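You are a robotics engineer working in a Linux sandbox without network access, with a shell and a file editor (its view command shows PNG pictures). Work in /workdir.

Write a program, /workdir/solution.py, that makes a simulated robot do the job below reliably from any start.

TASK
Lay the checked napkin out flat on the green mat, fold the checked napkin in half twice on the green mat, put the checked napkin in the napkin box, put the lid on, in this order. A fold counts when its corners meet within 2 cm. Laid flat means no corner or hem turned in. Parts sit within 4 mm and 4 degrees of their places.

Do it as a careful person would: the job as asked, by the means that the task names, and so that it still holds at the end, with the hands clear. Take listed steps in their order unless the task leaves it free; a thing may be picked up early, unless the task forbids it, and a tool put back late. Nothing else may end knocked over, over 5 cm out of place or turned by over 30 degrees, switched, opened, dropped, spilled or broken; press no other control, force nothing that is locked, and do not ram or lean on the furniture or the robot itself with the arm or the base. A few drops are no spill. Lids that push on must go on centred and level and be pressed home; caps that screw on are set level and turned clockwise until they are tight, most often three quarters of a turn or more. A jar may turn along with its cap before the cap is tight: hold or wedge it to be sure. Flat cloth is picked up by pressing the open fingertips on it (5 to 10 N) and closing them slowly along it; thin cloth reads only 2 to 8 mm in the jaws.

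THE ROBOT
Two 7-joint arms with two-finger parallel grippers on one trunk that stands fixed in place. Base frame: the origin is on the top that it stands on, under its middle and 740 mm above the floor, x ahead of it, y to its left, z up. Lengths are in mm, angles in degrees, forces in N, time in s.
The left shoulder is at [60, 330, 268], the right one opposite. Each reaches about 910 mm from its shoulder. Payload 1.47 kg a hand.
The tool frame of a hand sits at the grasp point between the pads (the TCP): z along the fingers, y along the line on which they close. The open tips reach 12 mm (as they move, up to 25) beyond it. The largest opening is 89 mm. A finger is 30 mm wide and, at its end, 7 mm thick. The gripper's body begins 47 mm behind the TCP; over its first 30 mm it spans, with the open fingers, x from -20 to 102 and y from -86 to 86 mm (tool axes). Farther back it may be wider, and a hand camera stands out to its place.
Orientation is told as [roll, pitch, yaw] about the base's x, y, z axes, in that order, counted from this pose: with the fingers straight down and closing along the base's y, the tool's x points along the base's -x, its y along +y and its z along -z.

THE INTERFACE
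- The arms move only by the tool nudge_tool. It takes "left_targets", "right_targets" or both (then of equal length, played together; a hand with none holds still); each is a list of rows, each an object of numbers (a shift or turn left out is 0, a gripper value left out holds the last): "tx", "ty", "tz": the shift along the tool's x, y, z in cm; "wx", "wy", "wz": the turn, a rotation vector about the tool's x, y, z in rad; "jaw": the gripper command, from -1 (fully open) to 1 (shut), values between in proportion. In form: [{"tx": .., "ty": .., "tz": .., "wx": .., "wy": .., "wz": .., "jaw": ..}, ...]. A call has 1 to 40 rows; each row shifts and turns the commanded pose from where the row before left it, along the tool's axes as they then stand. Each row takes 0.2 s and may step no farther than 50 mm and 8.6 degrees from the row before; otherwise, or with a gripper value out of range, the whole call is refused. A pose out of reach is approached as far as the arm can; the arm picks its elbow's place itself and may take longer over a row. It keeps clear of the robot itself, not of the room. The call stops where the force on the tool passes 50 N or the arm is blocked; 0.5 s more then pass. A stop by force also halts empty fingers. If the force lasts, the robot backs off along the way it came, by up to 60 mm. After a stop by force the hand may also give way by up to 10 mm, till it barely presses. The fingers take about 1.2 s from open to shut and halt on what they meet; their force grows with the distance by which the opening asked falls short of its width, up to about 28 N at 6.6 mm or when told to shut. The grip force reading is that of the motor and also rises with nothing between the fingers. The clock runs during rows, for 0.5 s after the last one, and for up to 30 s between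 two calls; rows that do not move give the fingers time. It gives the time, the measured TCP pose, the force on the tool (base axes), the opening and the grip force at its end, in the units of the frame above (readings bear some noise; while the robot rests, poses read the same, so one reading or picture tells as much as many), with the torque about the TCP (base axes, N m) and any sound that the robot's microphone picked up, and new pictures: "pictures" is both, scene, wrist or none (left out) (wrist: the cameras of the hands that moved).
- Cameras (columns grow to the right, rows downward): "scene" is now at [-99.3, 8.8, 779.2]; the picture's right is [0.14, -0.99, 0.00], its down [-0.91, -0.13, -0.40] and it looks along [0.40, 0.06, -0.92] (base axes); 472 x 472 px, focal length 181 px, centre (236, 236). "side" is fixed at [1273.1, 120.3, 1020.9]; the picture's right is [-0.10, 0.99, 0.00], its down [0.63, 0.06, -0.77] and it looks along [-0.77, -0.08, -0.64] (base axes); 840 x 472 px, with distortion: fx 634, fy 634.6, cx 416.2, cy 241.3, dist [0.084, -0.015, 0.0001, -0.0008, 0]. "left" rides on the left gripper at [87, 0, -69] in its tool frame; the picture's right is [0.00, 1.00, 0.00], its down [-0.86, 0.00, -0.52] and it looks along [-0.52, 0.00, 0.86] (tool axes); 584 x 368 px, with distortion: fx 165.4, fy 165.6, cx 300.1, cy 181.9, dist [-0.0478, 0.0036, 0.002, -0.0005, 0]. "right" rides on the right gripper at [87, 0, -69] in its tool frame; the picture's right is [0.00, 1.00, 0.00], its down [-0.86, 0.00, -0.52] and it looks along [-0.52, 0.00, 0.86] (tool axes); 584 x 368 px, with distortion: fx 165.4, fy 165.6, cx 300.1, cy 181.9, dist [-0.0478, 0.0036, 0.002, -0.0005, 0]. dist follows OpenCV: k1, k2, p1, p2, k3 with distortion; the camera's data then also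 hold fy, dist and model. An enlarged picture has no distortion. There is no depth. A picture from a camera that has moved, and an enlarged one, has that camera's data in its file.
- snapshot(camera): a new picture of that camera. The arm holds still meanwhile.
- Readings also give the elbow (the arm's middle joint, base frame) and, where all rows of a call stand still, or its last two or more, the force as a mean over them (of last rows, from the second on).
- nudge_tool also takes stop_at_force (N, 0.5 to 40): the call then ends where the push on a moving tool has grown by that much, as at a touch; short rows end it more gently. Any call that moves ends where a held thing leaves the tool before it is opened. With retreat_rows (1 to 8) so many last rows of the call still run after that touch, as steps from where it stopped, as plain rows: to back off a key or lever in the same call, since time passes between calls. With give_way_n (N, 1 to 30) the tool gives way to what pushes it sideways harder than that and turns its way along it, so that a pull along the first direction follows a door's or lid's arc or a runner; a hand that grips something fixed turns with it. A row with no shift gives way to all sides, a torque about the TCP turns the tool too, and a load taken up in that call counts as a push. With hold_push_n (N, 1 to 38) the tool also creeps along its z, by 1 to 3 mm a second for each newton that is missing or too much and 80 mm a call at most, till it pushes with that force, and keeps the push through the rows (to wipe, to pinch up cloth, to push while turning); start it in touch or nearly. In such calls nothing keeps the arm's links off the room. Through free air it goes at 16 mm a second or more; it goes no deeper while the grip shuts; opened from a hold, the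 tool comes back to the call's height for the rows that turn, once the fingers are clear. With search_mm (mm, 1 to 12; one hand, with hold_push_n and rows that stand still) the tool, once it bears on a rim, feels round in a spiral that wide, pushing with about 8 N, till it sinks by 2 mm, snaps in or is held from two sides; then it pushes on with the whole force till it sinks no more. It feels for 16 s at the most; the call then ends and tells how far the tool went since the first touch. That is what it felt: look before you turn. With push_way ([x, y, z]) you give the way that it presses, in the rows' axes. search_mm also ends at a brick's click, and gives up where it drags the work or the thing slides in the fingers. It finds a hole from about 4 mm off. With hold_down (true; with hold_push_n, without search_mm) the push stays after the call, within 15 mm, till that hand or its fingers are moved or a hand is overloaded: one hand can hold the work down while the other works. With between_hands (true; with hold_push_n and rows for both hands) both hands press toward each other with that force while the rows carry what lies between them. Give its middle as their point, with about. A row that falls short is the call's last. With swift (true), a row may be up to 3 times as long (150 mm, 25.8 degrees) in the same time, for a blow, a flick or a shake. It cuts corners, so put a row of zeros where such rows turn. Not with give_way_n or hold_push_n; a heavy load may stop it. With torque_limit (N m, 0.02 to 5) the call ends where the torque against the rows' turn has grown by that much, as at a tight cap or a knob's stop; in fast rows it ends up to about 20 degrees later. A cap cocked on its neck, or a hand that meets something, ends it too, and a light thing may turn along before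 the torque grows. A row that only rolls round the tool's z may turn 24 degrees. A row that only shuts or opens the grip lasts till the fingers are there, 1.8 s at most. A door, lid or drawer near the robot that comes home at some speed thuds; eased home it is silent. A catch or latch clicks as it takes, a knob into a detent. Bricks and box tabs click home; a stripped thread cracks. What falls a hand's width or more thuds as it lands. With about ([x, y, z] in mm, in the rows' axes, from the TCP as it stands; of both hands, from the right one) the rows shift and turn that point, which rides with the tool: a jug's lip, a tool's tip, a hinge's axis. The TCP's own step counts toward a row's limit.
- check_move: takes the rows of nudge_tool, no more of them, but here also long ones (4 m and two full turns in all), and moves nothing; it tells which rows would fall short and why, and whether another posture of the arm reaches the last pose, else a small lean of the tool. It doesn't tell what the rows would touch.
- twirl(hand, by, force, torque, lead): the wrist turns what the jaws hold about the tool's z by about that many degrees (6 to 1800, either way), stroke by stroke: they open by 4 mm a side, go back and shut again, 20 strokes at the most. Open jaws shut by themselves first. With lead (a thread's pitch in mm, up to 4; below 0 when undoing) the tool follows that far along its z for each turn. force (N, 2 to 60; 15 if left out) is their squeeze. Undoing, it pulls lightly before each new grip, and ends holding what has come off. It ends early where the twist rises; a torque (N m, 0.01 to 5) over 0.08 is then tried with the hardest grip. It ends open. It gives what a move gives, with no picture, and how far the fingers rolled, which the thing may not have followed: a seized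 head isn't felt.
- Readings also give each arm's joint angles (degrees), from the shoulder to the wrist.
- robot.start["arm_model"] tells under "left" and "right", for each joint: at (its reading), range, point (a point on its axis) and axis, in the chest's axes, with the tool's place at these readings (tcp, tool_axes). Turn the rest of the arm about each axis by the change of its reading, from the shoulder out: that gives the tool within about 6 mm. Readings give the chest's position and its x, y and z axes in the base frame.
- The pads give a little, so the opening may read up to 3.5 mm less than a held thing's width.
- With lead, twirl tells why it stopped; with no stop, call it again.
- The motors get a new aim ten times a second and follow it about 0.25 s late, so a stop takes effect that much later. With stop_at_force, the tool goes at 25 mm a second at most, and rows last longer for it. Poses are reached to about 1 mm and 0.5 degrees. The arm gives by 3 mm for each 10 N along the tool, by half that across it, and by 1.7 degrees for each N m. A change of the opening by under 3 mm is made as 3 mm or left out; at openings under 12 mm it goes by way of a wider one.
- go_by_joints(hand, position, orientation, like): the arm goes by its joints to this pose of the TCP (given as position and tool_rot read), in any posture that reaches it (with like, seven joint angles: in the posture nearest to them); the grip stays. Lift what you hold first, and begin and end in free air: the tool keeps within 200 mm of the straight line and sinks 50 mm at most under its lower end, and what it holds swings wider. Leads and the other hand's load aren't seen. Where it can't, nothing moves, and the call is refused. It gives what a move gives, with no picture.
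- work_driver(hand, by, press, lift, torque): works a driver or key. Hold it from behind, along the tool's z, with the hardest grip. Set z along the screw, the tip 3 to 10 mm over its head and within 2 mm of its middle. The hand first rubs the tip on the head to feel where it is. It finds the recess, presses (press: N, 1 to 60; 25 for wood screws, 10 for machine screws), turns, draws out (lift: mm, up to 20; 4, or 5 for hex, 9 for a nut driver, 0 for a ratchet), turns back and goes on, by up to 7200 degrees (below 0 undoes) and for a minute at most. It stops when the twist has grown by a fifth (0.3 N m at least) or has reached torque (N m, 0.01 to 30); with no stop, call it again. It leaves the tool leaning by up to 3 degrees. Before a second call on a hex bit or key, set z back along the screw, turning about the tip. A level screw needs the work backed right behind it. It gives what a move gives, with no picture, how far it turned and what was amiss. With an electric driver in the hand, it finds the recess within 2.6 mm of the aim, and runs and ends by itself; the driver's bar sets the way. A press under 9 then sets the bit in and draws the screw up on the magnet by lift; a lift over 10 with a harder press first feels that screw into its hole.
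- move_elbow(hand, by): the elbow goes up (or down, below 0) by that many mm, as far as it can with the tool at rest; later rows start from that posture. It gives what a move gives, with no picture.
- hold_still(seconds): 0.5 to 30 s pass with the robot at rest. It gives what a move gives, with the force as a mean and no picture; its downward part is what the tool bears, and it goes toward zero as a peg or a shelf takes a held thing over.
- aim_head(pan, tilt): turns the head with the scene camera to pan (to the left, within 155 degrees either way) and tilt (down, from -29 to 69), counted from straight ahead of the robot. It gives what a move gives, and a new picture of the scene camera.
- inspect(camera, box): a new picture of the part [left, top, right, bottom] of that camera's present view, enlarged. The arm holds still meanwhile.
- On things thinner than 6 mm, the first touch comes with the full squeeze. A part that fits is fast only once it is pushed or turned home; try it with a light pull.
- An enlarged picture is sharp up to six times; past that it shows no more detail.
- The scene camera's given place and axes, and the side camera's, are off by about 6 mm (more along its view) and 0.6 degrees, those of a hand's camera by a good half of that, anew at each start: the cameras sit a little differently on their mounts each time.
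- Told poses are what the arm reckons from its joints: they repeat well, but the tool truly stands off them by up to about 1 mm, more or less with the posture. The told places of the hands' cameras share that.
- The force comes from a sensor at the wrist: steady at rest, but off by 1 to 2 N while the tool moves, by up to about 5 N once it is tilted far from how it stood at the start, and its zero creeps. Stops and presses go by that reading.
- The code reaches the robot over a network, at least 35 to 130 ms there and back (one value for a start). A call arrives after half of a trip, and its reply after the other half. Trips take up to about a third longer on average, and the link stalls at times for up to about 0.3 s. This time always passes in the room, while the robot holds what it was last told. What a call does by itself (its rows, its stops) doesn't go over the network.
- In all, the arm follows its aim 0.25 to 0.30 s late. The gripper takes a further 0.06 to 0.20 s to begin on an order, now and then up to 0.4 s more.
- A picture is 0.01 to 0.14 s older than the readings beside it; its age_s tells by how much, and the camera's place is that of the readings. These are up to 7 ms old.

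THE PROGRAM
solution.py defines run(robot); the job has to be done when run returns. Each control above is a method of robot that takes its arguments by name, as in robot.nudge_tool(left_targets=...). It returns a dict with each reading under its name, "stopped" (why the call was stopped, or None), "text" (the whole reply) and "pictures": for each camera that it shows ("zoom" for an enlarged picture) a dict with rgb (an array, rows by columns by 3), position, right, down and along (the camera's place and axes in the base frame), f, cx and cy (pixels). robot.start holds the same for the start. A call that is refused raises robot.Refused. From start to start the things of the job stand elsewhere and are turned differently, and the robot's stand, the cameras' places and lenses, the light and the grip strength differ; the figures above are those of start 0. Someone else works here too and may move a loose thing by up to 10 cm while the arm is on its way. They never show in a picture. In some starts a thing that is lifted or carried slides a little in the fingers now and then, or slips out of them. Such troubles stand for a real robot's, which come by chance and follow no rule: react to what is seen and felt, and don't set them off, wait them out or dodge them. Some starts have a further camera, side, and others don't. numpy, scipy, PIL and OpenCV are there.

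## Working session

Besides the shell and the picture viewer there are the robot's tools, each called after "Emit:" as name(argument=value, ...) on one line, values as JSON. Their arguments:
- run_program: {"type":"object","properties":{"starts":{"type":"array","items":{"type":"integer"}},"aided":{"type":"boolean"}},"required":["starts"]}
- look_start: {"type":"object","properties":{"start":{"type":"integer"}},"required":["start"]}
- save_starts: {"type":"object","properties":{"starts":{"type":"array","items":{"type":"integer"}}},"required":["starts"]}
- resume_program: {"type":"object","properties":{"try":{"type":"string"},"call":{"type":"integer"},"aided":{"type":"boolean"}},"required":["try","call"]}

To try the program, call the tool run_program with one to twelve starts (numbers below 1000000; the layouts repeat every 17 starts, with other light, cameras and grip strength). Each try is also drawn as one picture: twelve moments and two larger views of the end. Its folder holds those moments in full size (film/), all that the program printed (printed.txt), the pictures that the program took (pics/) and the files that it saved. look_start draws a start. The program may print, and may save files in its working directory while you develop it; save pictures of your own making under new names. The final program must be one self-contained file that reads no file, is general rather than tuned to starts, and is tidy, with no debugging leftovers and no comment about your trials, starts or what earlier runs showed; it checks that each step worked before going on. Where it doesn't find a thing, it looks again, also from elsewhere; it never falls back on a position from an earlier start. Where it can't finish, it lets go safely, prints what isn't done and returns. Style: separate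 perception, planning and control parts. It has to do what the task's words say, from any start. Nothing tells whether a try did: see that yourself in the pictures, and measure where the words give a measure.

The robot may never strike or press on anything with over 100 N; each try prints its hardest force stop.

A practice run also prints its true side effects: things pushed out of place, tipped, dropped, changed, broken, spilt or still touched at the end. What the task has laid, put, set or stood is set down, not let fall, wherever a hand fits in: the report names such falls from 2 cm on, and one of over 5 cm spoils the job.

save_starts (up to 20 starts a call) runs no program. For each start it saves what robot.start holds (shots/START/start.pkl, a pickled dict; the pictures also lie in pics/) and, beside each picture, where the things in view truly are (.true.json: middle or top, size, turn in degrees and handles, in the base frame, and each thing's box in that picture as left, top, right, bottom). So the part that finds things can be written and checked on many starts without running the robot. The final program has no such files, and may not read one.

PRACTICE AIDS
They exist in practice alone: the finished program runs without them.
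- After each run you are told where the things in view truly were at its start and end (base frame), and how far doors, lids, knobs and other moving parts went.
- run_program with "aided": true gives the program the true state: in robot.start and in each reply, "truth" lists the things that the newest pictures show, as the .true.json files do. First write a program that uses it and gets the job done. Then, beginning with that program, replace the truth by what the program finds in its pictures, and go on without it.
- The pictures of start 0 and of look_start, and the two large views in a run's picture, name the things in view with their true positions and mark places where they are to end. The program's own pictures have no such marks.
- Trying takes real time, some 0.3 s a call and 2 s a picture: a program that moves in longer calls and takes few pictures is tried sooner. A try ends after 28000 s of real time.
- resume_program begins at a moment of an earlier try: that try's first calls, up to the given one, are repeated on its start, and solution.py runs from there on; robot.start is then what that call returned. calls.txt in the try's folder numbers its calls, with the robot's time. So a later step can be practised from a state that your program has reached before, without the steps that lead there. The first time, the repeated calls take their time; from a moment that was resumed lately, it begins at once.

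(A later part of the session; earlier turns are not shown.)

Emit:
run_program(starts=[0,1,2,3,4,5,6,7,9,10,14,15], aided=true)

```text
start 0: the program ran to its end; ended at 500 s after 271 calls; force stops 0; side effects: none; picture: runs/071_start0/film.png
truly, at the start (base frame, mm): checked napkin middle [336.0, -126.0, 21.0], its own corners [[425.0, -151.0, 1.0], [345.0, -53.0, 2.0], [364.0, -71.0, 24.0], [273.0, -226.0, 24.0]], 20% lying open; green mat top [265.0, -100.0, 0.0], turned 90.0 degrees; napkin box top [253.0, 158.0, 4.0], turned -163.0 degrees; napkin box middle [253.0, 158.0, 20.0], turned -163.0 degrees; bow lid middle [307.0, -322.0, 22.0], turned -24.0 degrees
truly, at the end (base frame, mm): checked napkin middle [389.0, 126.0, 18.0], its own corners [[469.0, 135.0, 13.0], [439.0, 208.0, 8.0], [414.0, 226.0, 5.0], [461.0, 155.0, 8.0]], 24% lying open; green mat top [265.0, -100.0, 0.0], turned 90.0 degrees; napkin box top [369.0, 137.0, 4.0], turned -165.0 degrees; napkin box middle [369.0, 137.0, 20.0], turned -165.0 degrees; bow lid middle [318.0, -385.0, 22.0], turned 0.0 degrees; teal t-shirt middle [119.0, -673.0, 36.0], its own corners (two of the hem, then the upper outer ends) [[115.0, -594.0, 5.0], [123.0, -666.0, 5.0], [21.0, -722.0, 5.0], [196.0, -618.0, 5.0]], the middle of its top edge [96.0, -757.0, 9.0], 20% lying open; washing tub middle [110.0, -670.0, 35.0], turned 180.0 degrees
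Traceback (most recent call last):
  File "solution.py", line 2020, in run
    try: (experiment if 'experiment' in globals() else _run)(DEV.wrap(robot))
         ~~~~~~~~~~~~~~~~~~~~~~~~~~~~~~~~~~~~~~~~~~~~~~~~~~~^^^^^^^^^^^^^^^^^
  File "solution.py", line 2038, in experiment
    job.pack(cloth,toward)
    ~~~~~~~~^^^^^^^^^^^^^^
  File "solution.py", line 1848, in pack
    raise Setback('the napkin does not lie folded in the box')
<run_path>.Setback: the napkin does not lie folded in the box

start 1: the program ran to its end; ended at 500 s after 299 calls; force stops 0; side effects: none; picture: runs/071_start1/film.png
truly, at the start (base frame, mm): checked napkin middle [405.0, -17.0, 20.0], its own corners [[493.0, -36.0, 1.0], [412.0, 34.0, 1.0], [434.0, 27.0, 42.0], [357.0, -143.0, 26.0]], 23% lying open; green mat top [365.0, 0.0, 0.0], turned 90.0 degrees; napkin box top [404.0, 256.0, 4.0], turned -71.0 degrees; napkin box middle [404.0, 256.0, 20.0], turned -71.0 degrees; bow lid middle [346.0, -241.0, 22.0], turned 1.0 degrees
truly, at the end (base frame, mm): checked napkin middle [403.0, 160.0, 7.0], its own corners [[464.0, 241.0, 26.0], [427.0, 220.0, 14.0], [446.0, 238.0, 8.0], [443.0, 221.0, 5.0]], 26% lying open; green mat top [365.0, 0.0, 0.0], turned 90.0 degrees; napkin box top [388.0, 152.0, 4.0], turned -74.0 degrees; napkin box middle [388.0, 152.0, 20.0], turned -74.0 degrees; bow lid middle [480.0, -385.0, 22.0], turned 0.0 degrees; teal t-shirt middle [221.0, -581.0, 36.0], its own corners (two of the hem, then the upper outer ends) [[219.0, -502.0, 5.0], [224.0, -575.0, 5.0], [120.0, -626.0, 5.0], [300.0, -530.0, 5.0]], the middle of its top edge [194.0, -664.0, 9.0], 21% lying open; washing tub middle [211.0, -578.0, 35.0], turned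 177.0 degrees

start 2: the program ran to its end; ended at 418 s after 250 calls; force stops 0; side effects: none; picture: runs/071_start2/film.png
truly, at the start (base frame, mm): checked napkin middle [410.0, 13.0, 20.0], its own corners [[490.0, -5.0, 9.0], [449.0, 87.0, 1.0], [453.0, 63.0, 6.0], [338.0, -107.0, 23.0]], 23% lying open; green mat top [365.0, 50.0, 0.0], turned 90.0 degrees; napkin box top [456.0, 231.0, 4.0], turned 88.0 degrees; napkin box middle [456.0, 231.0, 20.0], turned 88.0 degrees; bow lid middle [358.0, -209.0, 22.0], turned 138.0 degrees
truly, at the end (base frame, mm): checked napkin middle [404.0, 157.0, 8.0], its own corners [[456.0, 237.0, 35.0], [444.0, 254.0, 10.0], [430.0, 253.0, 5.0], [458.0, 246.0, 17.0]], 28% lying open; green mat top [365.0, 50.0, 0.0], turned 90.0 degrees; napkin box top [387.0, 149.0, 4.0], turned 106.0 degrees; napkin box middle [387.0, 149.0, 20.0], turned 106.0 degrees; bow lid middle [477.0, -385.0, 22.0], turned -180.0 degrees; teal t-shirt middle [219.0, -523.0, 36.0], its own corners (two of the hem, then the upper outer ends) [[215.0, -444.0, 5.0], [223.0, -516.0, 5.0], [121.0, -572.0, 5.0], [296.0, -468.0, 5.0]], the middle of its top edge [196.0, -607.0, 9.0], 20% lying open; washing tub middle [210.0, -520.0, 35.0], turned 180.0 degrees
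Traceback (most recent call last):
  File "solution.py", line 2020, in run
    try: (experiment if 'experiment' in globals() else _run)(DEV.wrap(robot))
         ~~~~~~~~~~~~~~~~~~~~~~~~~~~~~~~~~~~~~~~~~~~~~~~~~~~^^^^^^^^^^^^^^^^^
  File "solution.py", line 2038, in experiment
    job.pack(cloth,toward)
    ~~~~~~~~^^^^^^^^^^^^^^
  File "solution.py", line 1848, in pack
    raise Setback('the napkin does not lie folded in the box')
<run_path>.Setback: the napkin does not lie folded in the box

start 3: the program ran to its end; ended at 367 s after 209 calls; force stops 0; side effects: none; picture: runs/071_start3/film.png
truly, at the start (base frame, mm): checked napkin middle [316.0, 19.0, 19.0], its own corners [[391.0, -25.0, 1.0], [338.0, 65.0, 1.0], [356.0, 58.0, 36.0], [243.0, -88.0, 6.0]], 22% lying open; green mat top [315.0, 0.0, 0.0], turned 90.0 degrees; napkin box top [345.0, 248.0, 4.0], turned -158.0 degrees; napkin box middle [345.0, 248.0, 20.0], turned -158.0 degrees; bow lid middle [368.0, -260.0, 22.0], turned -38.0 degrees
truly, at the end (base frame, mm): checked napkin middle [442.0, -9.0, 5.0], its own corners [[443.0, 204.0, 7.0], [335.0, 2.0, 1.0], [457.0, -230.0, 9.0], [303.0, -25.0, 10.0]], 42% lying open; green mat top [315.0, 0.0, 0.0], turned 90.0 degrees; napkin box top [347.0, 385.0, 4.0], turned -180.0 degrees; napkin box middle [347.0, 385.0, 20.0], turned -180.0 degrees; bow lid middle [430.0, -385.0, 22.0], turned 0.0 degrees

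start 4: the program ran to its end; ended at 401 s after 235 calls; force stops 0; side effects: none; picture: runs/071_start4/film.png
truly, at the start (base frame, mm): checked napkin middle [270.0, 39.0, 20.0], its own corners [[358.0, 31.0, 5.0], [271.0, 86.0, 1.0], [282.0, 94.0, 1.0], [211.0, -85.0, 1.0]], 21% lying open; green mat top [265.0, 50.0, 0.0], turned 90.0 degrees; napkin box top [288.0, 306.0, 4.0], turned -10.0 degrees; napkin box middle [288.0, 306.0, 20.0], turned -10.0 degrees; bow lid middle [280.0, -213.0, 22.0], turned -101.0 degrees
truly, at the end (base frame, mm): checked napkin middle [388.0, -119.0, 5.0], its own corners [[503.0, -134.0, 2.0], [486.0, -95.0, 2.0], [471.0, -44.0, 1.0], [485.0, -81.0, 7.0]], 29% lying open; green mat top [265.0, 50.0, 0.0], turned 90.0 degrees; napkin box top [322.0, 384.0, 4.0], turned 0.0 degrees; napkin box middle [322.0, 384.0, 20.0], turned 0.0 degrees; bow lid middle [382.0, -384.0, 22.0], turned -90.0 degrees

start 5: the program ran to its end; ended at 361 s after 201 calls; force stops 0; side effects: none; picture: runs/071_start5/film.png
truly, at the start (base frame, mm): checked napkin middle [448.0, -49.0, 23.0], its own corners [[507.0, -119.0, 2.0], [511.0, 0.0, 1.0], [505.0, -35.0, 13.0], [332.0, -116.0, 1.0]], 21% lying open; green mat top [365.0, -50.0, 0.0], turned 90.0 degrees; napkin box top [398.0, 225.0, 4.0], turned 141.0 degrees; napkin box middle [398.0, 225.0, 20.0], turned 141.0 degrees; bow lid middle [436.0, -314.0, 22.0], turned -29.0 degrees
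truly, at the end (base frame, mm): checked napkin middle [391.0, -48.0, 3.0], its own corners [[552.0, 7.0, 11.0], [554.0, 5.0, 10.0], [243.0, 39.0, 4.0], [243.0, 38.0, 5.0]], 50% lying open; green mat top [365.0, -50.0, 0.0], turned 90.0 degrees; napkin box top [403.0, 385.0, 4.0], turned -180.0 degrees; napkin box middle [403.0, 385.0, 20.0], turned -180.0 degrees; bow lid middle [440.0, -385.0, 22.0], turned 0.0 degrees
tion.py", line 1754, in hang_and_lay
    return self.survey()
           ~~~~~~~~~~~^^
  File "solution.py", line 1575, in survey
    view = self.view_from('right', pose)
  File "solution.py", line 1532, in view_from
    self.arms.travel({hand: pose})
    ~~~~~~~~~~~~~~~~^^^^^^^^^^^^^^
  File "solution.py", line 1377, in travel
    self.move(stances, [None] + [opening] * (len(stances) - 1), step=49)
    ~~~~~~~~~^^^^^^^^^^^^^^^^^^^^^^^^^^^^^^^^^^^^^^^^^^^^^^^^^^^^^^^^^^^
  File "solution.py", line 1354, in move
    raise Setback(stopped)
<run_path>.Setback: the left hand fell short of its aim

start 6: the program ran to its end; ended at 382 s after 211 calls; force stops 0; side effects: none; picture: runs/071_start6/film.png
truly, at the start (base frame, mm): checked napkin middle [474.0, -90.0, 19.0], its own corners [[555.0, -121.0, 1.0], [481.0, -41.0, 1.0], [477.0, -62.0, 49.0], [447.0, -227.0, 1.0]], 23% lying open; green mat top [415.0, -150.0, 0.0], turned 90.0 degrees; napkin box top [416.0, 122.0, 4.0], turned -102.0 degrees; napkin box middle [416.0, 122.0, 20.0], turned -102.0 degrees; bow lid middle [394.0, -446.0, 22.0], turned 91.0 degrees
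truly, at the end (base frame, mm): checked napkin middle [388.0, -125.0, 7.0], its own corners [[492.0, -99.0, 6.0], [494.0, -114.0, 3.0], [481.0, -71.0, 7.0], [458.0, -52.0, 8.0]], 28% lying open; green mat top [415.0, -150.0, 0.0], turned 90.0 degrees; napkin box top [407.0, 340.0, 4.0], turned -90.0 degrees; napkin box middle [407.0, 340.0, 20.0], turned -90.0 degrees; bow lid middle [394.0, -446.0, 22.0], turned 91.0 degrees

start 7: the program ran to its end; ended at 446 s after 268 calls; force stops 0; side effects: none; picture: runs/071_start7/film.png
truly, at the start (base frame, mm): checked napkin middle [375.0, -5.0, 21.0], its own corners [[469.0, -28.0, 4.0], [386.0, 41.0, 1.0], [404.0, 44.0, 28.0], [352.0, -124.0, 5.0]], 22% lying open; green mat top [415.0, 0.0, 0.0], turned 90.0 degrees; napkin box top [516.0, 263.0, 4.0], turned -10.0 degrees; napkin box middle [516.0, 263.0, 20.0], turned -10.0 degrees; bow lid middle [467.0, -303.0, 22.0], turned 89.0 degrees
truly, at the end (base frame, mm): checked napkin middle [370.0, 139.0, 10.0], its own corners [[405.0, 243.0, 5.0], [424.0, 210.0, 33.0], [411.0, 177.0, 42.0], [421.0, 217.0, 6.0]], 27% lying open; green mat top [415.0, 0.0, 0.0], turned 90.0 degrees; napkin box top [342.0, 138.0, 4.0], turned 15.0 degrees; napkin box middle [342.0, 138.0, 20.0], turned 15.0 degrees; bow lid middle [530.0, -385.0, 22.0], turned 90.0 degrees; teal t-shirt middle [269.0, -573.0, 36.0], its own corners (two of the hem, then the upper outer ends) [[265.0, -494.0, 5.0], [273.0, -566.0, 5.0], [171.0, -622.0, 5.0], [346.0, -518.0, 5.0]], the middle of its top edge [246.0, -657.0, 9.0], 20% lying open; washing tub middle [260.0, -570.0, 35.0], turned 180.0 degrees
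Traceback (most recent call last):
  File "solution.py", line 2020, in run
    try: (experiment if 'experiment' in globals() else _run)(DEV.wrap(robot))
         ~~~~~~~~~~~~~~~~~~~~~~~~~~~~~~~~~~~~~~~~~~~~~~~~~~~^^^^^^^^^^^^^^^^^
  File "solution.py", line 2038, in experiment
    job.pack(cloth,toward)
    ~~~~~~~~^^^^^^^^^^^^^^
  File "solution.py", line 1848, in pack
    raise Setback('the napkin does not lie folded in the box')
<run_path>.Setback: the napkin does not lie folded in the box

start 9: the program ran to its end; ended at 502 s after 280 calls; force stops 0; side effects: none; picture: runs/071_start9/film.png
truly, at the start (base frame, mm): checked napkin middle [324.0, -57.0, 23.0], its own corners [[401.0, -113.0, 1.0], [350.0, -38.0, 0.0], [375.0, -25.0, 16.0], [212.0, -136.0, 1.0]], 21% lying open; green mat top [315.0, -50.0, 0.0], turned 90.0 degrees; napkin box top [337.0, 121.0, 4.0], turned 168.0 degrees; napkin box middle [337.0, 121.0, 20.0], turned 168.0 degrees; bow lid middle [318.0, -288.0, 22.0], turned 57.0 degrees
truly, at the end (base frame, mm): checked napkin middle [399.0, 129.0, 10.0], its own corners [[484.0, 204.0, 11.0], [469.0, 205.0, 18.0], [452.0, 216.0, 5.0], [452.0, 209.0, 6.0]], 26% lying open; green mat top [315.0, -50.0, 0.0], turned 90.0 degrees; napkin box top [400.0, 138.0, 4.0], turned -166.0 degrees; napkin box middle [400.0, 138.0, 20.0], turned -166.0 degrees; bow lid middle [327.0, -385.0, 22.0], turned 90.0 degrees; teal t-shirt middle [169.0, -623.0, 36.0], its own corners (two of the hem, then the upper outer ends) [[165.0, -544.0, 5.0], [173.0, -616.0, 5.0], [71.0, -672.0, 5.0], [246.0, -568.0, 5.0]], the middle of its top edge [146.0, -707.0, 9.0], 20% lying open; washing tub middle [160.0, -620.0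, 35.0], turned 180.0 degrees

start 10: the program ran to its end; ended at 504 s after 281 calls; force stops 0; side effects: none; picture: runs/071_start10/film.png
truly, at the start (base frame, mm): checked napkin middle [415.0, -133.0, 20.0], its own corners [[498.0, -146.0, 2.0], [456.0, -63.0, 1.0], [414.0, -92.0, 47.0], [358.0, -230.0, 25.0]], 25% lying open; green mat top [415.0, -100.0, 0.0], turned 90.0 degrees; napkin box top [378.0, 108.0, 4.0], turned 133.0 degrees; napkin box middle [378.0, 108.0, 20.0], turned 133.0 degrees; bow lid middle [363.0, -360.0, 22.0], turned 57.0 degrees
truly, at the end (base frame, mm): checked napkin middle [384.0, 117.0, 19.0], its own corners [[400.0, 238.0, 7.0], [416.0, 231.0, 5.0], [485.0, 73.0, 1.0], [495.0, 82.0, 13.0]], 31% lying open; green mat top [415.0, -100.0, 0.0], turned 90.0 degrees; napkin box top [341.0, 138.0, 4.0], turned 105.0 degrees; napkin box middle [341.0, 138.0, 20.0], turned 105.0 degrees; bow lid middle [370.0, -385.0, 22.0], turned 91.0 degrees; teal t-shirt middle [269.0, -673.0, 36.0], its own corners (two of the hem, then the upper outer ends) [[265.0, -594.0, 5.0], [273.0, -666.0, 5.0], [171.0, -722.0, 5.0], [346.0, -618.0, 5.0]], the middle of its top edge [246.0, -757.0, 9.0], 20% lying open; washing tub middle [260.0, -670.0, 35.0], turned 180.0 degrees
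Traceback (most recent call last):
  File "solution.py", line 2020, in run
    try: (experiment if 'experiment' in globals() else _run)(DEV.wrap(robot))
         ~~~~~~~~~~~~~~~~~~~~~~~~~~~~~~~~~~~~~~~~~~~~~~~~~~~^^^^^^^^^^^^^^^^^
  File "solution.py", line 2038, in experiment
    job.pack(cloth,toward)
    ~~~~~~~~^^^^^^^^^^^^^^
  File "solution.py", line 1848, in pack
    raise Setback('the napkin does not lie folded in the box')
<run_path>.Setback: the napkin does not lie folded in the box

start 14: the program ran to its end; ended at 514 s after 298 calls; force stops 0; side effects: none; picture: runs/071_start14/film.png
truly, at the start (base frame, mm): checked napkin middle [410.0, -187.0, 19.0], its own corners [[499.0, -215.0, 1.0], [413.0, -126.0, 1.0], [421.0, -163.0, 52.0], [374.0, -323.0, 3.0]], 25% lying open; green mat top [415.0, -150.0, 0.0], turned 90.0 degrees; napkin box top [431.0, 63.0, 4.0], turned -30.0 degrees; napkin box middle [431.0, 63.0, 20.0], turned -30.0 degrees; bow lid middle [411.0, -434.0, 22.0], turned 27.0 degrees
truly, at the end (base frame, mm): checked napkin middle [411.0, 133.0, 14.0], its own corners [[456.0, 232.0, 5.0], [445.0, 197.0, 16.0], [476.0, 180.0, 5.0], [470.0, 155.0, 18.0]], 25% lying open; green mat top [415.0, -150.0, 0.0], turned 90.0 degrees; napkin box top [392.0, 153.0, 4.0], turned 16.0 degrees; napkin box middle [392.0, 153.0, 20.0], turned 16.0 degrees; bow lid middle [409.0, -434.0, 22.0], turned 0.0 degrees; teal t-shirt middle [269.0, -723.0, 36.0], its own corners (two of the hem, then the upper outer ends) [[265.0, -644.0, 5.0], [273.0, -716.0, 5.0], [171.0, -772.0, 5.0], [346.0, -668.0, 5.0]], the middle of its top edge [246.0, -807.0, 9.0], 20% lying open; washing tub middle [260.0, -720.0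, 35.0], turned 180.0 degrees
Traceback (most recent call last):
  File "solution.py", line 2020, in run
    try: (experiment if 'experiment' in globals() else _run)(DEV.wrap(robot))
         ~~~~~~~~~~~~~~~~~~~~~~~~~~~~~~~~~~~~~~~~~~~~~~~~~~~^^^^^^^^^^^^^^^^^
  File "solution.py", line 2038, in experiment
    job.pack(cloth,toward)
    ~~~~~~~~^^^^^^^^^^^^^^
  File "solution.py", line 1848, in pack
    raise Setback('the napkin does not lie folded in the box')
<run_path>.Setback: the napkin does not lie folded in the box

start 15: the program ran to its end; ended at 383 s after 235 calls; force stops 0; side effects: none; picture: runs/071_start15/film.png
truly, at the start (base frame, mm): checked napkin middle [538.0, -164.0, 21.0], its own corners [[619.0, -196.0, 7.0], [552.0, -105.0, 1.0], [579.0, -123.0, 8.0], [471.0, -268.0, 2.0]], 21% lying open; green mat top [465.0, -200.0, 0.0], turned 90.0 degrees; napkin box top [453.0, 89.0, 4.0], turned 167.0 degrees; napkin box middle [453.0, 89.0, 20.0], turned 167.0 degrees; bow lid middle [510.0, -434.0, 22.0], turned 98.0 degrees
truly, at the end (base frame, mm): checked napkin middle [404.0, 153.0, 7.0], its own corners [[462.0, 240.0, 6.0], [448.0, 242.0, 9.0], [451.0, 251.0, 7.0], [458.0, 248.0, 6.0]], 26% lying open; green mat top [465.0, -200.0, 0.0], turned 90.0 degrees; napkin box top [389.0, 153.0, 4.0], turned -164.0 degrees; napkin box middle [389.0, 153.0, 20.0], turned -164.0 degrees; bow lid middle [503.0, -481.0, 22.0], turned 90.0 degrees; teal t-shirt middle [319.0, -773.0, 36.0], its own corners (two of the hem, then the upper outer ends) [[315.0, -694.0, 5.0], [323.0, -766.0, 5.0], [221.0, -822.0, 5.0], [396.0, -718.0, 5.0]], the middle of its top edge [296.0, -857.0, 9.0], 20% lying open; washing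 tub middle [310.0, -770.0, 35.0], turned 180.0 degrees
```

```bash
cd /workdir && for s in 0 1 2 3 4 5 6 7 9 10 14 15; do echo "=== $s"; grep -E "STAGE (flat|folded|packed)|RESULT|regrip|EXCEPTION|GiveUp|INFO is_folded" runs/071_start$s/log.txt | awk '/STAGE flat/{f=1} f' | cut -c1-150; done
```

```text
=== 0
  NOTE STAGE flat call 177
  NOTE RESULT [6, 7, 308, 312, 313, 317] top 13.0
  NOTE STAGE folded once call 194
  NOTE INFO is_folded True
  NOTE INFO regrip right 2.6
  NOTE INFO regrip left 3.3
  NOTE INFO regrip right 2.6
  NOTE RESULT [3, 9, 10, 13, 14, 15] top 15.0
  NOTE STAGE folded twice call 228
  NOTE INFO is_folded True
  NOTE STAGE packed call 271
  NOTE RESULT [22, 31, 57, 79, 85, 107] top 67.0
  NOTE EXCEPTION Traceback (most recent call last):
=== 1
  NOTE STAGE flat call 205
  NOTE RESULT [20, 36, 263, 279, 293, 308] top 20.0
  NOTE STAGE folded once call 222
  NOTE INFO is_folded True
  NOTE INFO regrip right 2.9
  NOTE INFO regrip left 2.9
  NOTE INFO regrip right 2.9
  NOTE RESULT [20, 20, 24, 32, 41, 52] top 21.0
  NOTE STAGE folded twice call 256
  NOTE INFO is_folded True
  NOTE STAGE packed call 299
  NOTE RESULT [18, 18, 26, 27, 36, 44] top 26.0
  NOTE INFO is_folded True
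=== 2
  NOTE STAGE flat call 148
  NOTE RESULT [8, 8, 306, 314, 314, 322] top 9.0
  NOTE STAGE folded once call 165
  NOTE INFO is_folded True
  NOTE INFO regrip right 2.4
  NOTE INFO regrip left 10.0
  NOTE INFO regrip left 8.8
  NOTE INFO regrip left 3.2
  NOTE INFO regrip right 2.8
  NOTE RESULT [8, 15, 20, 20, 33, 39] top 17.0
  NOTE STAGE folded twice call 207
  NOTE INFO is_folded False
  NOTE STAGE packed call 250
  NOTE RESULT [15, 18, 20, 31, 33, 43] top 35.0
  NOTE EXCEPTION Traceback (most recent call last):
=== 3
=== 4
  NOTE STAGE flat call 176
  NOTE RESULT [7, 19, 309, 313, 316, 320] top 22.0
  NOTE STAGE folded once call 193
  NOTE INFO is_folded True
  NOTE INFO regrip right 2.3
  NOTE INFO regrip left 1.5
  NOTE INFO regrip left 1.9
  NOTE INFO regrip left 1.9
  NOTE INFO regrip right 5.7
  NOTE RESULT [15, 40, 43, 53, 56, 96] top 26.0
  NOTE STAGE folded twice call 235
  NOTE INFO is_folded False
=== 5
  NOTE STAGE flat call 186
  NOTE EXCEPTION Traceback (most recent call last):
=== 6
  NOTE STAGE flat call 152
  NOTE RESULT [10, 11, 307, 313, 315, 321] top 15.0
  NOTE STAGE folded once call 169
  NOTE INFO is_folded True
  NOTE INFO regrip right 1.9
  NOTE INFO regrip left 1.9
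  NOTE INFO regrip left 1.9
  NOTE INFO regrip left 1.9
  NOTE INFO regrip right 2.9
  NOTE RESULT [15, 30, 30, 45, 58, 72] top 31.0
  NOTE STAGE folded twice call 211
  NOTE INFO is_folded False
=== 7
  NOTE STAGE flat call 168
  NOTE RESULT [6, 18, 308, 310, 312, 314] top 27.0
  NOTE STAGE folded once call 185
  NOTE INFO is_folded True
  NOTE INFO regrip right 2.3
  NOTE INFO regrip left 10.1
  NOTE INFO regrip left 9.5
  NOTE INFO regrip left 9.5
  NOTE INFO regrip right 2.3
  NOTE RESULT [12, 19, 19, 28, 34, 45] top 17.0
  NOTE STAGE folded twice call 227
  NOTE INFO is_folded False
  NOTE STAGE packed call 268
  NOTE RESULT [28, 31, 37, 47, 55, 76] top 45.0
  NOTE EXCEPTION Traceback (most recent call last):
=== 9
  NOTE STAGE flat call 189
  NOTE RESULT [7, 11, 304, 308, 314, 318] top 15.0
  NOTE STAGE folded once call 206
  NOTE INFO is_folded True
  NOTE INFO regrip right 1.9
  NOTE INFO regrip left 3.2
  NOTE INFO regrip right 1.9
  NOTE RESULT [7, 17, 18, 23, 31, 38] top 33.0
  NOTE STAGE folded twice call 240
  NOTE INFO is_folded False
  NOTE STAGE packed call 280
  NOTE RESULT [7, 17, 21, 24, 33, 35] top 35.0
  NOTE INFO is_folded False
=== 10
  NOTE STAGE flat call 187
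  NOTE RESULT [11, 20, 306, 310, 311, 315] top 18.0
  NOTE STAGE folded once call 204
  NOTE INFO is_folded True
  NOTE INFO regrip right 2.8
  NOTE INFO regrip left 3.2
  NOTE INFO regrip right 2.8
  NOTE RESULT [5, 8, 9, 29, 30, 31] top 19.0
  NOTE STAGE folded twice call 238
  NOTE INFO is_folded True
  NOTE STAGE packed call 281
  NOTE RESULT [18, 18, 169, 172, 183, 186] top 64.0
  NOTE EXCEPTION Traceback (most recent call last):
=== 14
  NOTE STAGE flat call 196
  NOTE RESULT [6, 34, 284, 289, 308, 313] top 17.0
  NOTE STAGE folded once call 213
  NOTE INFO is_folded True
  NOTE INFO regrip right 2.9
  NOTE INFO regrip left 9.6
  NOTE INFO regrip left 9.6
  NOTE INFO regrip left 9.6
  NOTE INFO regrip right 2.9
  NOTE RESULT [10, 11, 15, 27, 32, 35] top 14.0
  NOTE STAGE folded twice call 255
  NOTE INFO is_folded False
  NOTE STAGE packed call 298
  NOTE RESULT [29, 37, 38, 49, 56, 79] top 47.0
  NOTE EXCEPTION Traceback (most recent call last):
=== 15
  NOTE STAGE flat call 141
  NOTE RESULT [5, 5, 310, 315, 315, 320] top 16.0
  NOTE STAGE folded once call 158
  NOTE INFO is_folded True
  NOTE INFO regrip right 2.4
  NOTE INFO regrip left 3.2
  NOTE INFO regrip right 3.2
  NOTE RESULT [4, 4, 6, 7, 9, 13] top 17.0
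  NOTE STAGE folded twice call 192
  NOTE INFO is_folded True
  NOTE STAGE packed call 235
  NOTE RESULT [8, 9, 10, 12, 14, 16] top 20.0
  NOTE INFO is_folded True
```

```bash
cd /workdir && cat src/e_job.py
```

```text
# ======================================================================================
# The job
# ======================================================================================

OWN_HAND = {'box': 'left', 'lid': 'right'}
STEPS = ('lay the napkin flat', 'fold it in half', 'fold it in half again', 'put it in the box', 'put the lid on')
HEAD_TURNS = ((0, 58), (25, 55), (-25, 55), (0, 40))


class Job:
    def __init__(self, robot):
        self.arms = Arms(robot)
        self.eyes = Eyes(self.arms)
        self.mat = None
        self.blocks = {}
        self.homes = {}
        self.clutter = []
        self.history = []
        self.done = 0

    # ----- looking --------------------------------------------------------------------

    def search(self, find):
        """What a finder makes of the head camera's pictures, tried with the head turned several ways."""
        self.arms.travel({})
        for pan, tilt in HEAD_TURNS:
            found = find(self.eyes.turn_head(pan, tilt))
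            if found is not None:
                return found
        found = find(self.view_from('right', survey_pose(np.array([420., -60.]))))
        if found is None:
            raise GiveUp('something that the job needs is not to be seen')
        return found

    def view_from(self, hand, pose):
        self.arms.travel({hand: pose})
        return self.eyes.snapshot(hand)

    def picture_of(self, block, hand, view):
        return self.eyes.close_up(hand, replace(block, side=block.side + 50).vertices(), view).picture

    def locate(self, name, hand, yaw=None):
        """Measures the box or the lid from straight above, following it if it has been moved."""
        for attempt in range(5):
            block = self.blocks[name]
            view = self.view_from(hand, hover_pose(hand, block.centre, 230, yaw))
            rough = find_blocks(view).get(name)
            fitted = rough and fit_block([self.picture_of(rough, hand, view)], rough, self.eyes.mounts[hand])
            if fitted:
                found = fitted[0]
            else:
                found = rough or self.search(lambda seen: find_blocks(seen).get(name))
            self.blocks[name] = replace(found, yaw=block.yaw + wrap(found.yaw - block.yaw, 90))
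            DEV.note('locate', name, bool(fitted), self.blocks[name])
            if fitted and length(found.centre - block.centre) < 40:
                return self.blocks[name]
        raise Setback(f'the {name} could not be measured')

    def calibrate(self, name):
        """Finds how a hand's camera sits on its mount, from views of a block at several turns and heights."""
        hand = OWN_HAND[name]
        for attempt in range(3):
            block = self.locate(name, hand)
            middle = easy_yaw(hand, block.centre)
            poses = [hover_pose(hand, block.centre + shift, z, middle + turn) for shift, z, turn in
                     (((50, 0), 340, 75), ((0, 0), 190, 75), ((0, 0), 190, -75), ((-40, 0), 340, -75))]
            pictures = [self.picture_of(block, hand, self.view_from(hand, pose)) for pose in poses]
            fitted = fit_block(pictures, replace(block, side=(BOX if name == 'box' else LID).side),
                               self.eyes.mounts[hand], calibrate=True, reaches=(12, 6, 3, 3))
            DEV.note('calibrate', name, fitted)
            if fitted and length(fitted[0].centre - block.centre) < 12:
                self.blocks[name], self.eyes.mounts[hand] = fitted
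                return

    def survey(self):
        """Looks at the napkin from above, once nothing else is in the way; beside the mat if it is not on it."""
        for shift in ((0, 0), (-30, -120), (-30, 100)):
            pose = survey_pose(work_centre(self.mat) + shift)
            view = self.view_from('right', pose)
            for name, block in intruders(find_blocks(view), self.blocks, self.mat).items():
                DEV.note('MOVED', name, block)
                self.blocks[name] = block
                self.park(name)
                view = self.view_from('right', pose)
            cloth = self.cloth_within('right', self.mat.low - 30, self.mat.high + 30, view)
            if cloth:
                return cloth
        box = self.blocks['box'].centre
        view = self.view_from('left', hover_pose('left', box - [60, 80], 370))
        cloth = self.cloth_within('left', np.array([150, box[1] - 330]), box + 250, view)
        if not cloth:
            raise GiveUp('the napkin is not to be seen')
        return cloth

    def cloth_within(self, hand, low, high, view=None, least=0.1):
        rim = at_height(list(itertools.product(*zip(low, high))), 0)
        cloth = find_cloth(self.eyes.close_up(hand, rim, view), self.mat, window=(low, high))
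        DEV.show(cloth) if cloth else None
        return cloth if cloth and cloth.share > least else None

    # ----- box and lid ----------------------------------------------------------------

    def take(self, name, hand, grip):
        opening = 26 if name == 'box' else 72
        self.arms.travel({hand: raised(grip)}, opening)
        self.arms.move([{hand: shifted(grip, z=32 if name == 'box' else 20)}])
        self.arms.move([{hand: grip}], step=5, stop_at_force=8)
        self.arms.wait([hand], opening=0)
        if not self.arms.holds(hand) or (self.arms.opening(hand) > 30) != (name == 'lid'):
            raise Setback(f'the grip on the {name} failed')

    def release(self, hand):
        self.arms.wait([hand], opening=min(self.arms.opening(hand) + 24, WIDE_OPEN), may_stop=True)
        self.arms.move([{hand: raised(self.arms.aim[hand])}], step=25, may_stop=True)

    def set_down(self, hand):
        """Lowers the box or the lid, if a hand still holds it, until it stands, and lets go."""
        self.arms.wait([hand], 3, may_stop=True)
        pose = self.arms.aim[hand]
        if self.arms.holds(hand) and self.arms.squeezes(hand):
            self.arms.move([{hand: pose_at(pose, 38, pose[3])}], step=3, may_stop=True, stop_at_force=3)
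        self.release(hand)

    def way_to(self, name, hand, goal, cloth=None):
        """The poses of a hand that carries the box or the lid to a goal; None if there are none."""
        others = [block.corners() for other, block in self.blocks.items() if other != name]
        route = plan_route(self.blocks[name], goal, others + self.clutter, self.mat)
        return route and plan_carry(name, self.blocks[name], route, hand, cloth)

    def carry(self, name, hand, goals, cloth=None):
        """Brings the box or the lid, just clear of the table, to the first goal within reach, and sees it there."""
        goal = next((goal for goal in goals if self.way_to(name, hand, goal, cloth)), None)
        if goal is None:
            raise GiveUp(f'there is no place for the {name}')
        for attempt in range(6):
            try:
                block = self.locate(name, hand)
                if length(block.centre - goal.centre) < 12 and abs(block.yaw - goal.yaw) < 5:
                    return
                poses = self.way_to(name, hand, goal, cloth)
                if not poses:
                    raise GiveUp(f'there is no way to carry the {name}')
                self.take(name, hand, poses[0])
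                self.homes.setdefault(name, block)
                try:
                    self.arms.move([{hand: shifted(pose, z=8)} for pose in poses], step=30)
                    self.arms.move([{hand: poses[-1]}], step=3, may_stop=True, stop_at_force=3)
                finally:
                    self.blocks[name] = carried(block, poses[0], self.arms.aim[hand])
                self.release(hand)
            except Setback as setback:
                DEV.note('SETBACK', setback)
                self.set_down(hand)
        raise GiveUp(f'the {name} could not be moved')

    def park(self, name, cloth=None):
        """Puts the box or the lid on a free place beside the work."""
        self.carry(name, OWN_HAND[name], parking_places(name, self.blocks[name], self.mat, self.clutter), cloth)

    def clear_mat(self):
        self.mat = self.search(find_mat)
        for name in OWN_HAND:
            self.blocks[name] = self.search(lambda view: find_blocks(view).get(name))
        for name in OWN_HAND:
            self.calibrate(name)
        overview = self.view_from('right', survey_pose(work_centre(self.mat)))
        self.mat = find_mat(overview) or self.mat
        DEV.note('mat', self.mat)
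        for name, hand in OWN_HAND.items():
            around = self.view_from(hand, hover_pose(hand, self.blocks[name].centre, 340))
            self.clutter += find_clutter(around, self.mat, self.blocks[name])
            DEV.note('clutter', [c.tolist() for c in self.clutter])
            self.park(name, find_cloth(overview, self.mat))

    # ----- laying flat ----------------------------------------------------------------

    def let_go(self):
        """Lowers whatever cloth the hands still hold onto the mat, opens them and lifts them clear."""
        arms, anyway = self.arms, dict(may_stop=True, guarded=False)
        holding = [hand for hand in HANDS if arms.opening(hand) < 12 and arms.holds(hand) and arms.aim[hand][2] > 45]
        empty = [hand for hand in HANDS if hand not in holding]
        if empty:
            arms.wait(empty, 2, max(30, *map(arms.opening, empty)), **anyway)
            arms.move([{hand: raised(arms.aim[hand]) for hand in empty}], **anyway)
        if holding:
            if empty:
                arms.move(plan_travel(arms.aim, {**arms.aim, empty[0]: REST[empty[0]]}), **anyway)
            middle = np.mean([arms.aim[hand][:2] for hand in holding], 0)
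            shift = np.clip(middle, work_centre(self.mat) - 70, work_centre(self.mat) + 70) - middle
            over = arms.stance(holding, shift)
            arms.move([over, {hand: pose_at(pose, TIP + 12, pose[3]) for hand, pose in over.items()}], step=25, **anyway)
            arms.wait(holding, 2, 30, **anyway)
            arms.move([{hand: raised(arms.aim[hand]) for hand in holding}], **anyway)

    def approach(self, lays, opening=None):
        """Brings the hands over the grasp of the first of the lays that the robot can carry out."""
        for lay in itertools.islice(lays, 12):
            start = lay.grasp.start
            try:
                self.arms.travel(lifted(start, FREE_HEIGHT - TIP), opening or PINCH_OPENINGS[lay.hold.kind])
            except Setback as setback:
                DEV.note('SETBACK approach', setback)
                continue
            if self.arms.reaches([start] + lay.lift() + lay.stances()):
                DEV.plan(lay)
                return lay
        raise Setback('the napkin is out of reach')

    def lay_out(self, lay):
        """Lifts the napkin by a hold, draws it taut between the hands and trails it out on the mat."""
        arms, hands = self.arms, lay.grasp.yaws
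        arms.pinch(lay.grasp.start, lay.hold.kind)
        arms.move(lay.lift())
        gap = arms.stretch(lay.hold.width - 2 * INSET + 14) if len(hands) == 2 else arms.wait(hands, 3)
        DEV.note('gap', lay.grasp.gap, '->', gap)
        arms.move(lay.stances(gap), step=32)
        if lay.hold.kind == 'hem':
            arms.let_fall_outward(hands, -lay.course)
        else:
            arms.move([arms.stance(hands)] * 3 + [arms.stance(hands, z=40)], PINCH_OPENINGS[lay.hold.kind], step=15)
        self.history.append(lay)

    def lay_flat(self):
        """Unfolds the napkin until it lies flat on the mat, and gives it as it then lies."""
        touches = setbacks = 0
        for attempt in range(30):
            try:
                cloth = self.survey()
                DEV.stage(self, 'unfold')
                if is_spread(cloth):
                    DEV.note('spread', unevenness(cloth))
                    for grasp in plan_ironing(cloth, self.history[-1] if self.history else None):
                        self.arms.iron(grasp)
                    cloth = self.survey()
                flaw = unevenness(cloth)
                if flaw <= max(touches - 2, 0) and self.mat.margin(outer_square(cloth)) > 0:
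                    return cloth
                touches += flaw < 30
                holds = unfolding_holds(cloth, self.blocks, self.history)
                self.lay_out(self.approach(plan_unfolding(holds[setbacks % len(holds):], self.mat)))
                setbacks = 0
            except Setback as setback:
                DEV.note('SETBACK', setback)
                setbacks += 1
                self.let_go()
        raise GiveUp('the napkin would not lie flat')

    # ----- folding --------------------------------------------------------------------

    def hang_and_lay(self, lay):
        """Lifts the napkin until both halves hang, trails it onto the mat and looks at it."""
        self.arms.move(lay.lift(), step=25)
        self.arms.wait(HANDS, 3)
        DEV.corners(self, lay, 'hang')
        self.arms.move(lay.stances(), step=24)
        DEV.corners(self, lay, 'landed')
        self.arms.let_fall_outward(HANDS, -lay.course)
        return self.survey()

    def fold_once(self, cloth):
        """Gives the folded napkin and the way from its hems to its crease."""
        lay = self.approach(first_folds(cloth, self.mat, self.blocks))
        DEV.corners(self, lay, 'before')
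        self.arms.pinch(lay.grasp.start, 'middle')
        DEV.corners(self, lay, 'pinched')
        cloth = self.hang_and_lay(lay)
        DEV.corners(self, lay, 'end')
        DEV.stage(self, 'folded once', lay.course)
        if not is_folded(cloth, 1):
            raise Setback('the first fold is askew')
        return cloth, lay.course

    def raise_ridge(self, grasp):
        """Takes both layers of the folded napkin as a ridge, and gives the grasp as it then stands.

        A pinch takes only the top layer, but at the crease the other one is tied to it. Towing the
        napkin from there makes both stand up at the far end too, between the other hand's fingers.
        """
        arms, (leader, at_crease), (follower, at_hems) = self.arms, *grasp.start.items()
        tow = TOW * unit(at_crease[:2] - at_hems[:2])
        arms.pinch({leader: at_crease}, 'middle')
        for height in (17, 12):
            arms.move([{leader: shifted(at_crease, z=45)}], step=15)
            arms.regrip(leader, shifted(at_crease, z=height), 34)
            if arms.opening(leader) > 1.85 and not arms.wedged(leader):
                break
        arms.wait([follower], opening=40)
        arms.move([{leader: shifted(at_crease, z=38), follower: shifted(at_hems, z=20)}], step=20)
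        arms.move([arms.stance(HANDS, tow)], step=10)
        DEV.shot(arms, follower, 'ridge')
        for aside, height in ((0, 17), (7, 13), (-7, 13)):
            arms.regrip(follower, shifted(at_hems, tow + aside * grasp.hold.inward, height), 40)
            if arms.opening(follower) > 2.05 and not arms.wedged(follower):
                break
        if not arms.holds(follower):
            raise Setback('the fingers are empty')
        arms.regrip(leader, shifted(at_crease, tow, height), 26)
        return grasp.moved(tow)

    def fold_again(self, cloth, toward_crease):
        lay = self.approach(second_folds(cloth, toward_crease, self.mat, self.blocks))
        DEV.corners(self, lay, 'before')
        lay = replace(lay, grasp=self.raise_ridge(lay.grasp))
        DEV.corners(self, lay, 'pinched')
        cloth = self.hang_and_lay(lay)
        DEV.corners(self, lay, 'end')
        DEV.stage(self, 'folded twice', lay.course)
        if not is_folded(cloth, 2):
            raise Setback('the second fold is askew')
        return cloth, lay.course

    # ----- packing --------------------------------------------------------------------

    def follow_box(self, lay):
        """Looks at the box past the hanging napkin, and gives the lay anew if the box has been moved."""
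        for attempt in range(3):
            views = [self.eyes.snapshot(hand) for hand in HANDS]
            seen = [block for block in (find_blocks(view).get('box') for view in views) if block]
            DEV.note('box seen', seen, self.blocks['box'])
            if not seen or min(length(block.centre - self.blocks['box'].centre) for block in seen) < 12:
                return lay
            self.blocks['box'] = seen[0]
            lay = next(plan_packing([lay.grasp], seen[0]), None)
            if lay is None:
                break
            self.arms.move(lay.stances()[:1], step=25)
        raise Setback('the box has been moved out of reach')

    def pack(self, cloth, toward_crease):
        """Sets the box beside the folded napkin and lays the napkin into it with both hands."""
        hold = crease_hold(cloth, toward_crease)
        self.carry('box', 'left', packing_places(cloth, hold, self.blocks['box'], self.mat), cloth)
        hold = crease_hold(self.survey(), toward_crease)
        lay = self.approach(plan_packing(grasps_for(hold), self.blocks['box']), BITE + 10)
        DEV.corners(self, lay, 'before')
        self.arms.scoop(lay.grasp)
        DEV.corners(self, lay, 'pinched')
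        self.arms.move(lay.lift(), step=30)
        lay = self.follow_box(lay)
        DEV.corners(self, lay, 'hang')
        self.arms.move(lay.stances()[:-3], step=18)
        self.arms.move(lay.stances()[-3:], step=10, stop_at_force=8)
        DEV.corners(self, lay, 'landed')
        self.arms.let_fall_outward(HANDS, -lay.course)
        box = self.locate('box', 'left')
        view = self.view_from('left', survey_pose(box.centre, 300))
        cloth = find_packed_cloth(self.eyes.close_up('left', replace(box, side=box.side + 50).vertices(), view), box)
        DEV.stage(self, 'packed', lay.course)
        DEV.show(cloth) if cloth else None
        DEV.corners(self, lay, 'end')
        if not (cloth and lies_in_box(cloth, box) and is_folded(cloth, 2)):
            raise Setback('the napkin does not lie folded in the box')

    def fold_and_pack(self):
        for attempt in range(4):
            try:
                if self.done == 3:
                    self.park('box')
                self.done = 0
                cloth = self.lay_flat()
                self.done, self.history = 1, []
                cloth, toward_crease = self.fold_once(cloth)
                self.done = 2
                cloth, toward_crease = self.fold_again(cloth, toward_crease)
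                self.done = 3
                self.pack(cloth, toward_crease)
                self.done = 4
                return
            except Setback as setback:
                DEV.note('SETBACK round', setback)
                self.let_go()
        raise GiveUp('the napkin would not stay as it was laid')

    # ----- closing the box ------------------------------------------------------------

    def lid_in_hand(self, hand, lid, grip):
        """Measures where the lid hangs in the fingers."""
        pose = self.arms.measured(hand)
        rise = pose[2] - grip[2]
        expected = replace(carried(lid, grip, pose), foot=rise, top=LID.top + rise)
        fitted = fit_block([self.eyes.snapshot(hand).picture], expected, self.eyes.mounts[hand], reaches=(14, 6, 3))
        DEV.note('in hand', expected.centre, expected.yaw, fitted and (fitted[0].centre, fitted[0].yaw))
        return fitted[0] if fitted else expected

    def put_lid_on(self, hand):
        """Tells whether the lid went home; if it did not, it is put back on the table."""
        arms, box, lid = self.arms, self.locate('box', hand), self.locate('lid', hand)
        plan = plan_capping(lid, box, hand)
        if plan is None:
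            raise Setback('the lid is out of reach')
        grip, seat = plan
        self.take('lid', hand, grip)
        route = [{hand: shifted(riding_pose(grip, lid, place), z=z)} for place, z in plan_lid_route(lid, seat, box, self.clutter, self.mat)]
        try:
            arms.move(route + route[-1:], step=25)
        finally:
            self.blocks['lid'] = carried(lid, grip, arms.aim[hand])
        over = riding_pose(arms.measured(hand), self.lid_in_hand(hand, lid, grip), seat)
        arms.move([{hand: over}])
        arms.move([{hand: pose_at(over, grip[2] + 15, over[3])}], step=3, may_stop=True, stop_at_force=6)
        for force in (8, 18):
            arms.wait([hand], 5, hold_push_n=force)
            DEV.note('skirt', arms.measured(hand)[2] - grip[2])
        seated = arms.measured(hand)[2] - grip[2] < 25
        if not seated:
            arms.move([{hand: over}] + route[::-1], step=25)
            arms.move([{hand: grip}], step=3, may_stop=True, stop_at_force=3)
            self.blocks['lid'] = lid
        self.release(hand)
        return seated

    def close_box(self):
        """Brings the box back to where it stood and puts the lid on, handing the lid over if need be."""
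        self.carry('box', 'left', [self.homes.get('box', self.blocks['box'])])
        DEV.stage(self, 'box home')
        for attempt in range(7):
            hand = next((h for h in HANDS[::-1] if plan_capping(self.blocks['lid'], self.blocks['box'], h)), None)
            try:
                if hand is None:
                    self.carry('lid', 'right', relay_places(self.blocks['lid'], self.blocks['box'], self.mat))
                elif self.put_lid_on(hand):
                    self.done = 5
                    return
            except Setback as setback:
                DEV.note('SETBACK lid', setback)
                self.set_down(hand or 'right')
        raise GiveUp('the lid would not go on')


def run(robot):
    job = Job(robot)
    try:
        job.clear_mat()
        job.fold_and_pack()
        job.close_box()
        job.arms.travel({})
    except (Setback, GiveUp) as reason:
        DEV.note('TROUBLE', reason)
        job.let_go()
        if job.done < len(STEPS):
            print(f'Not done: {", ".join(STEPS[job.done:])}; {reason}.')
```

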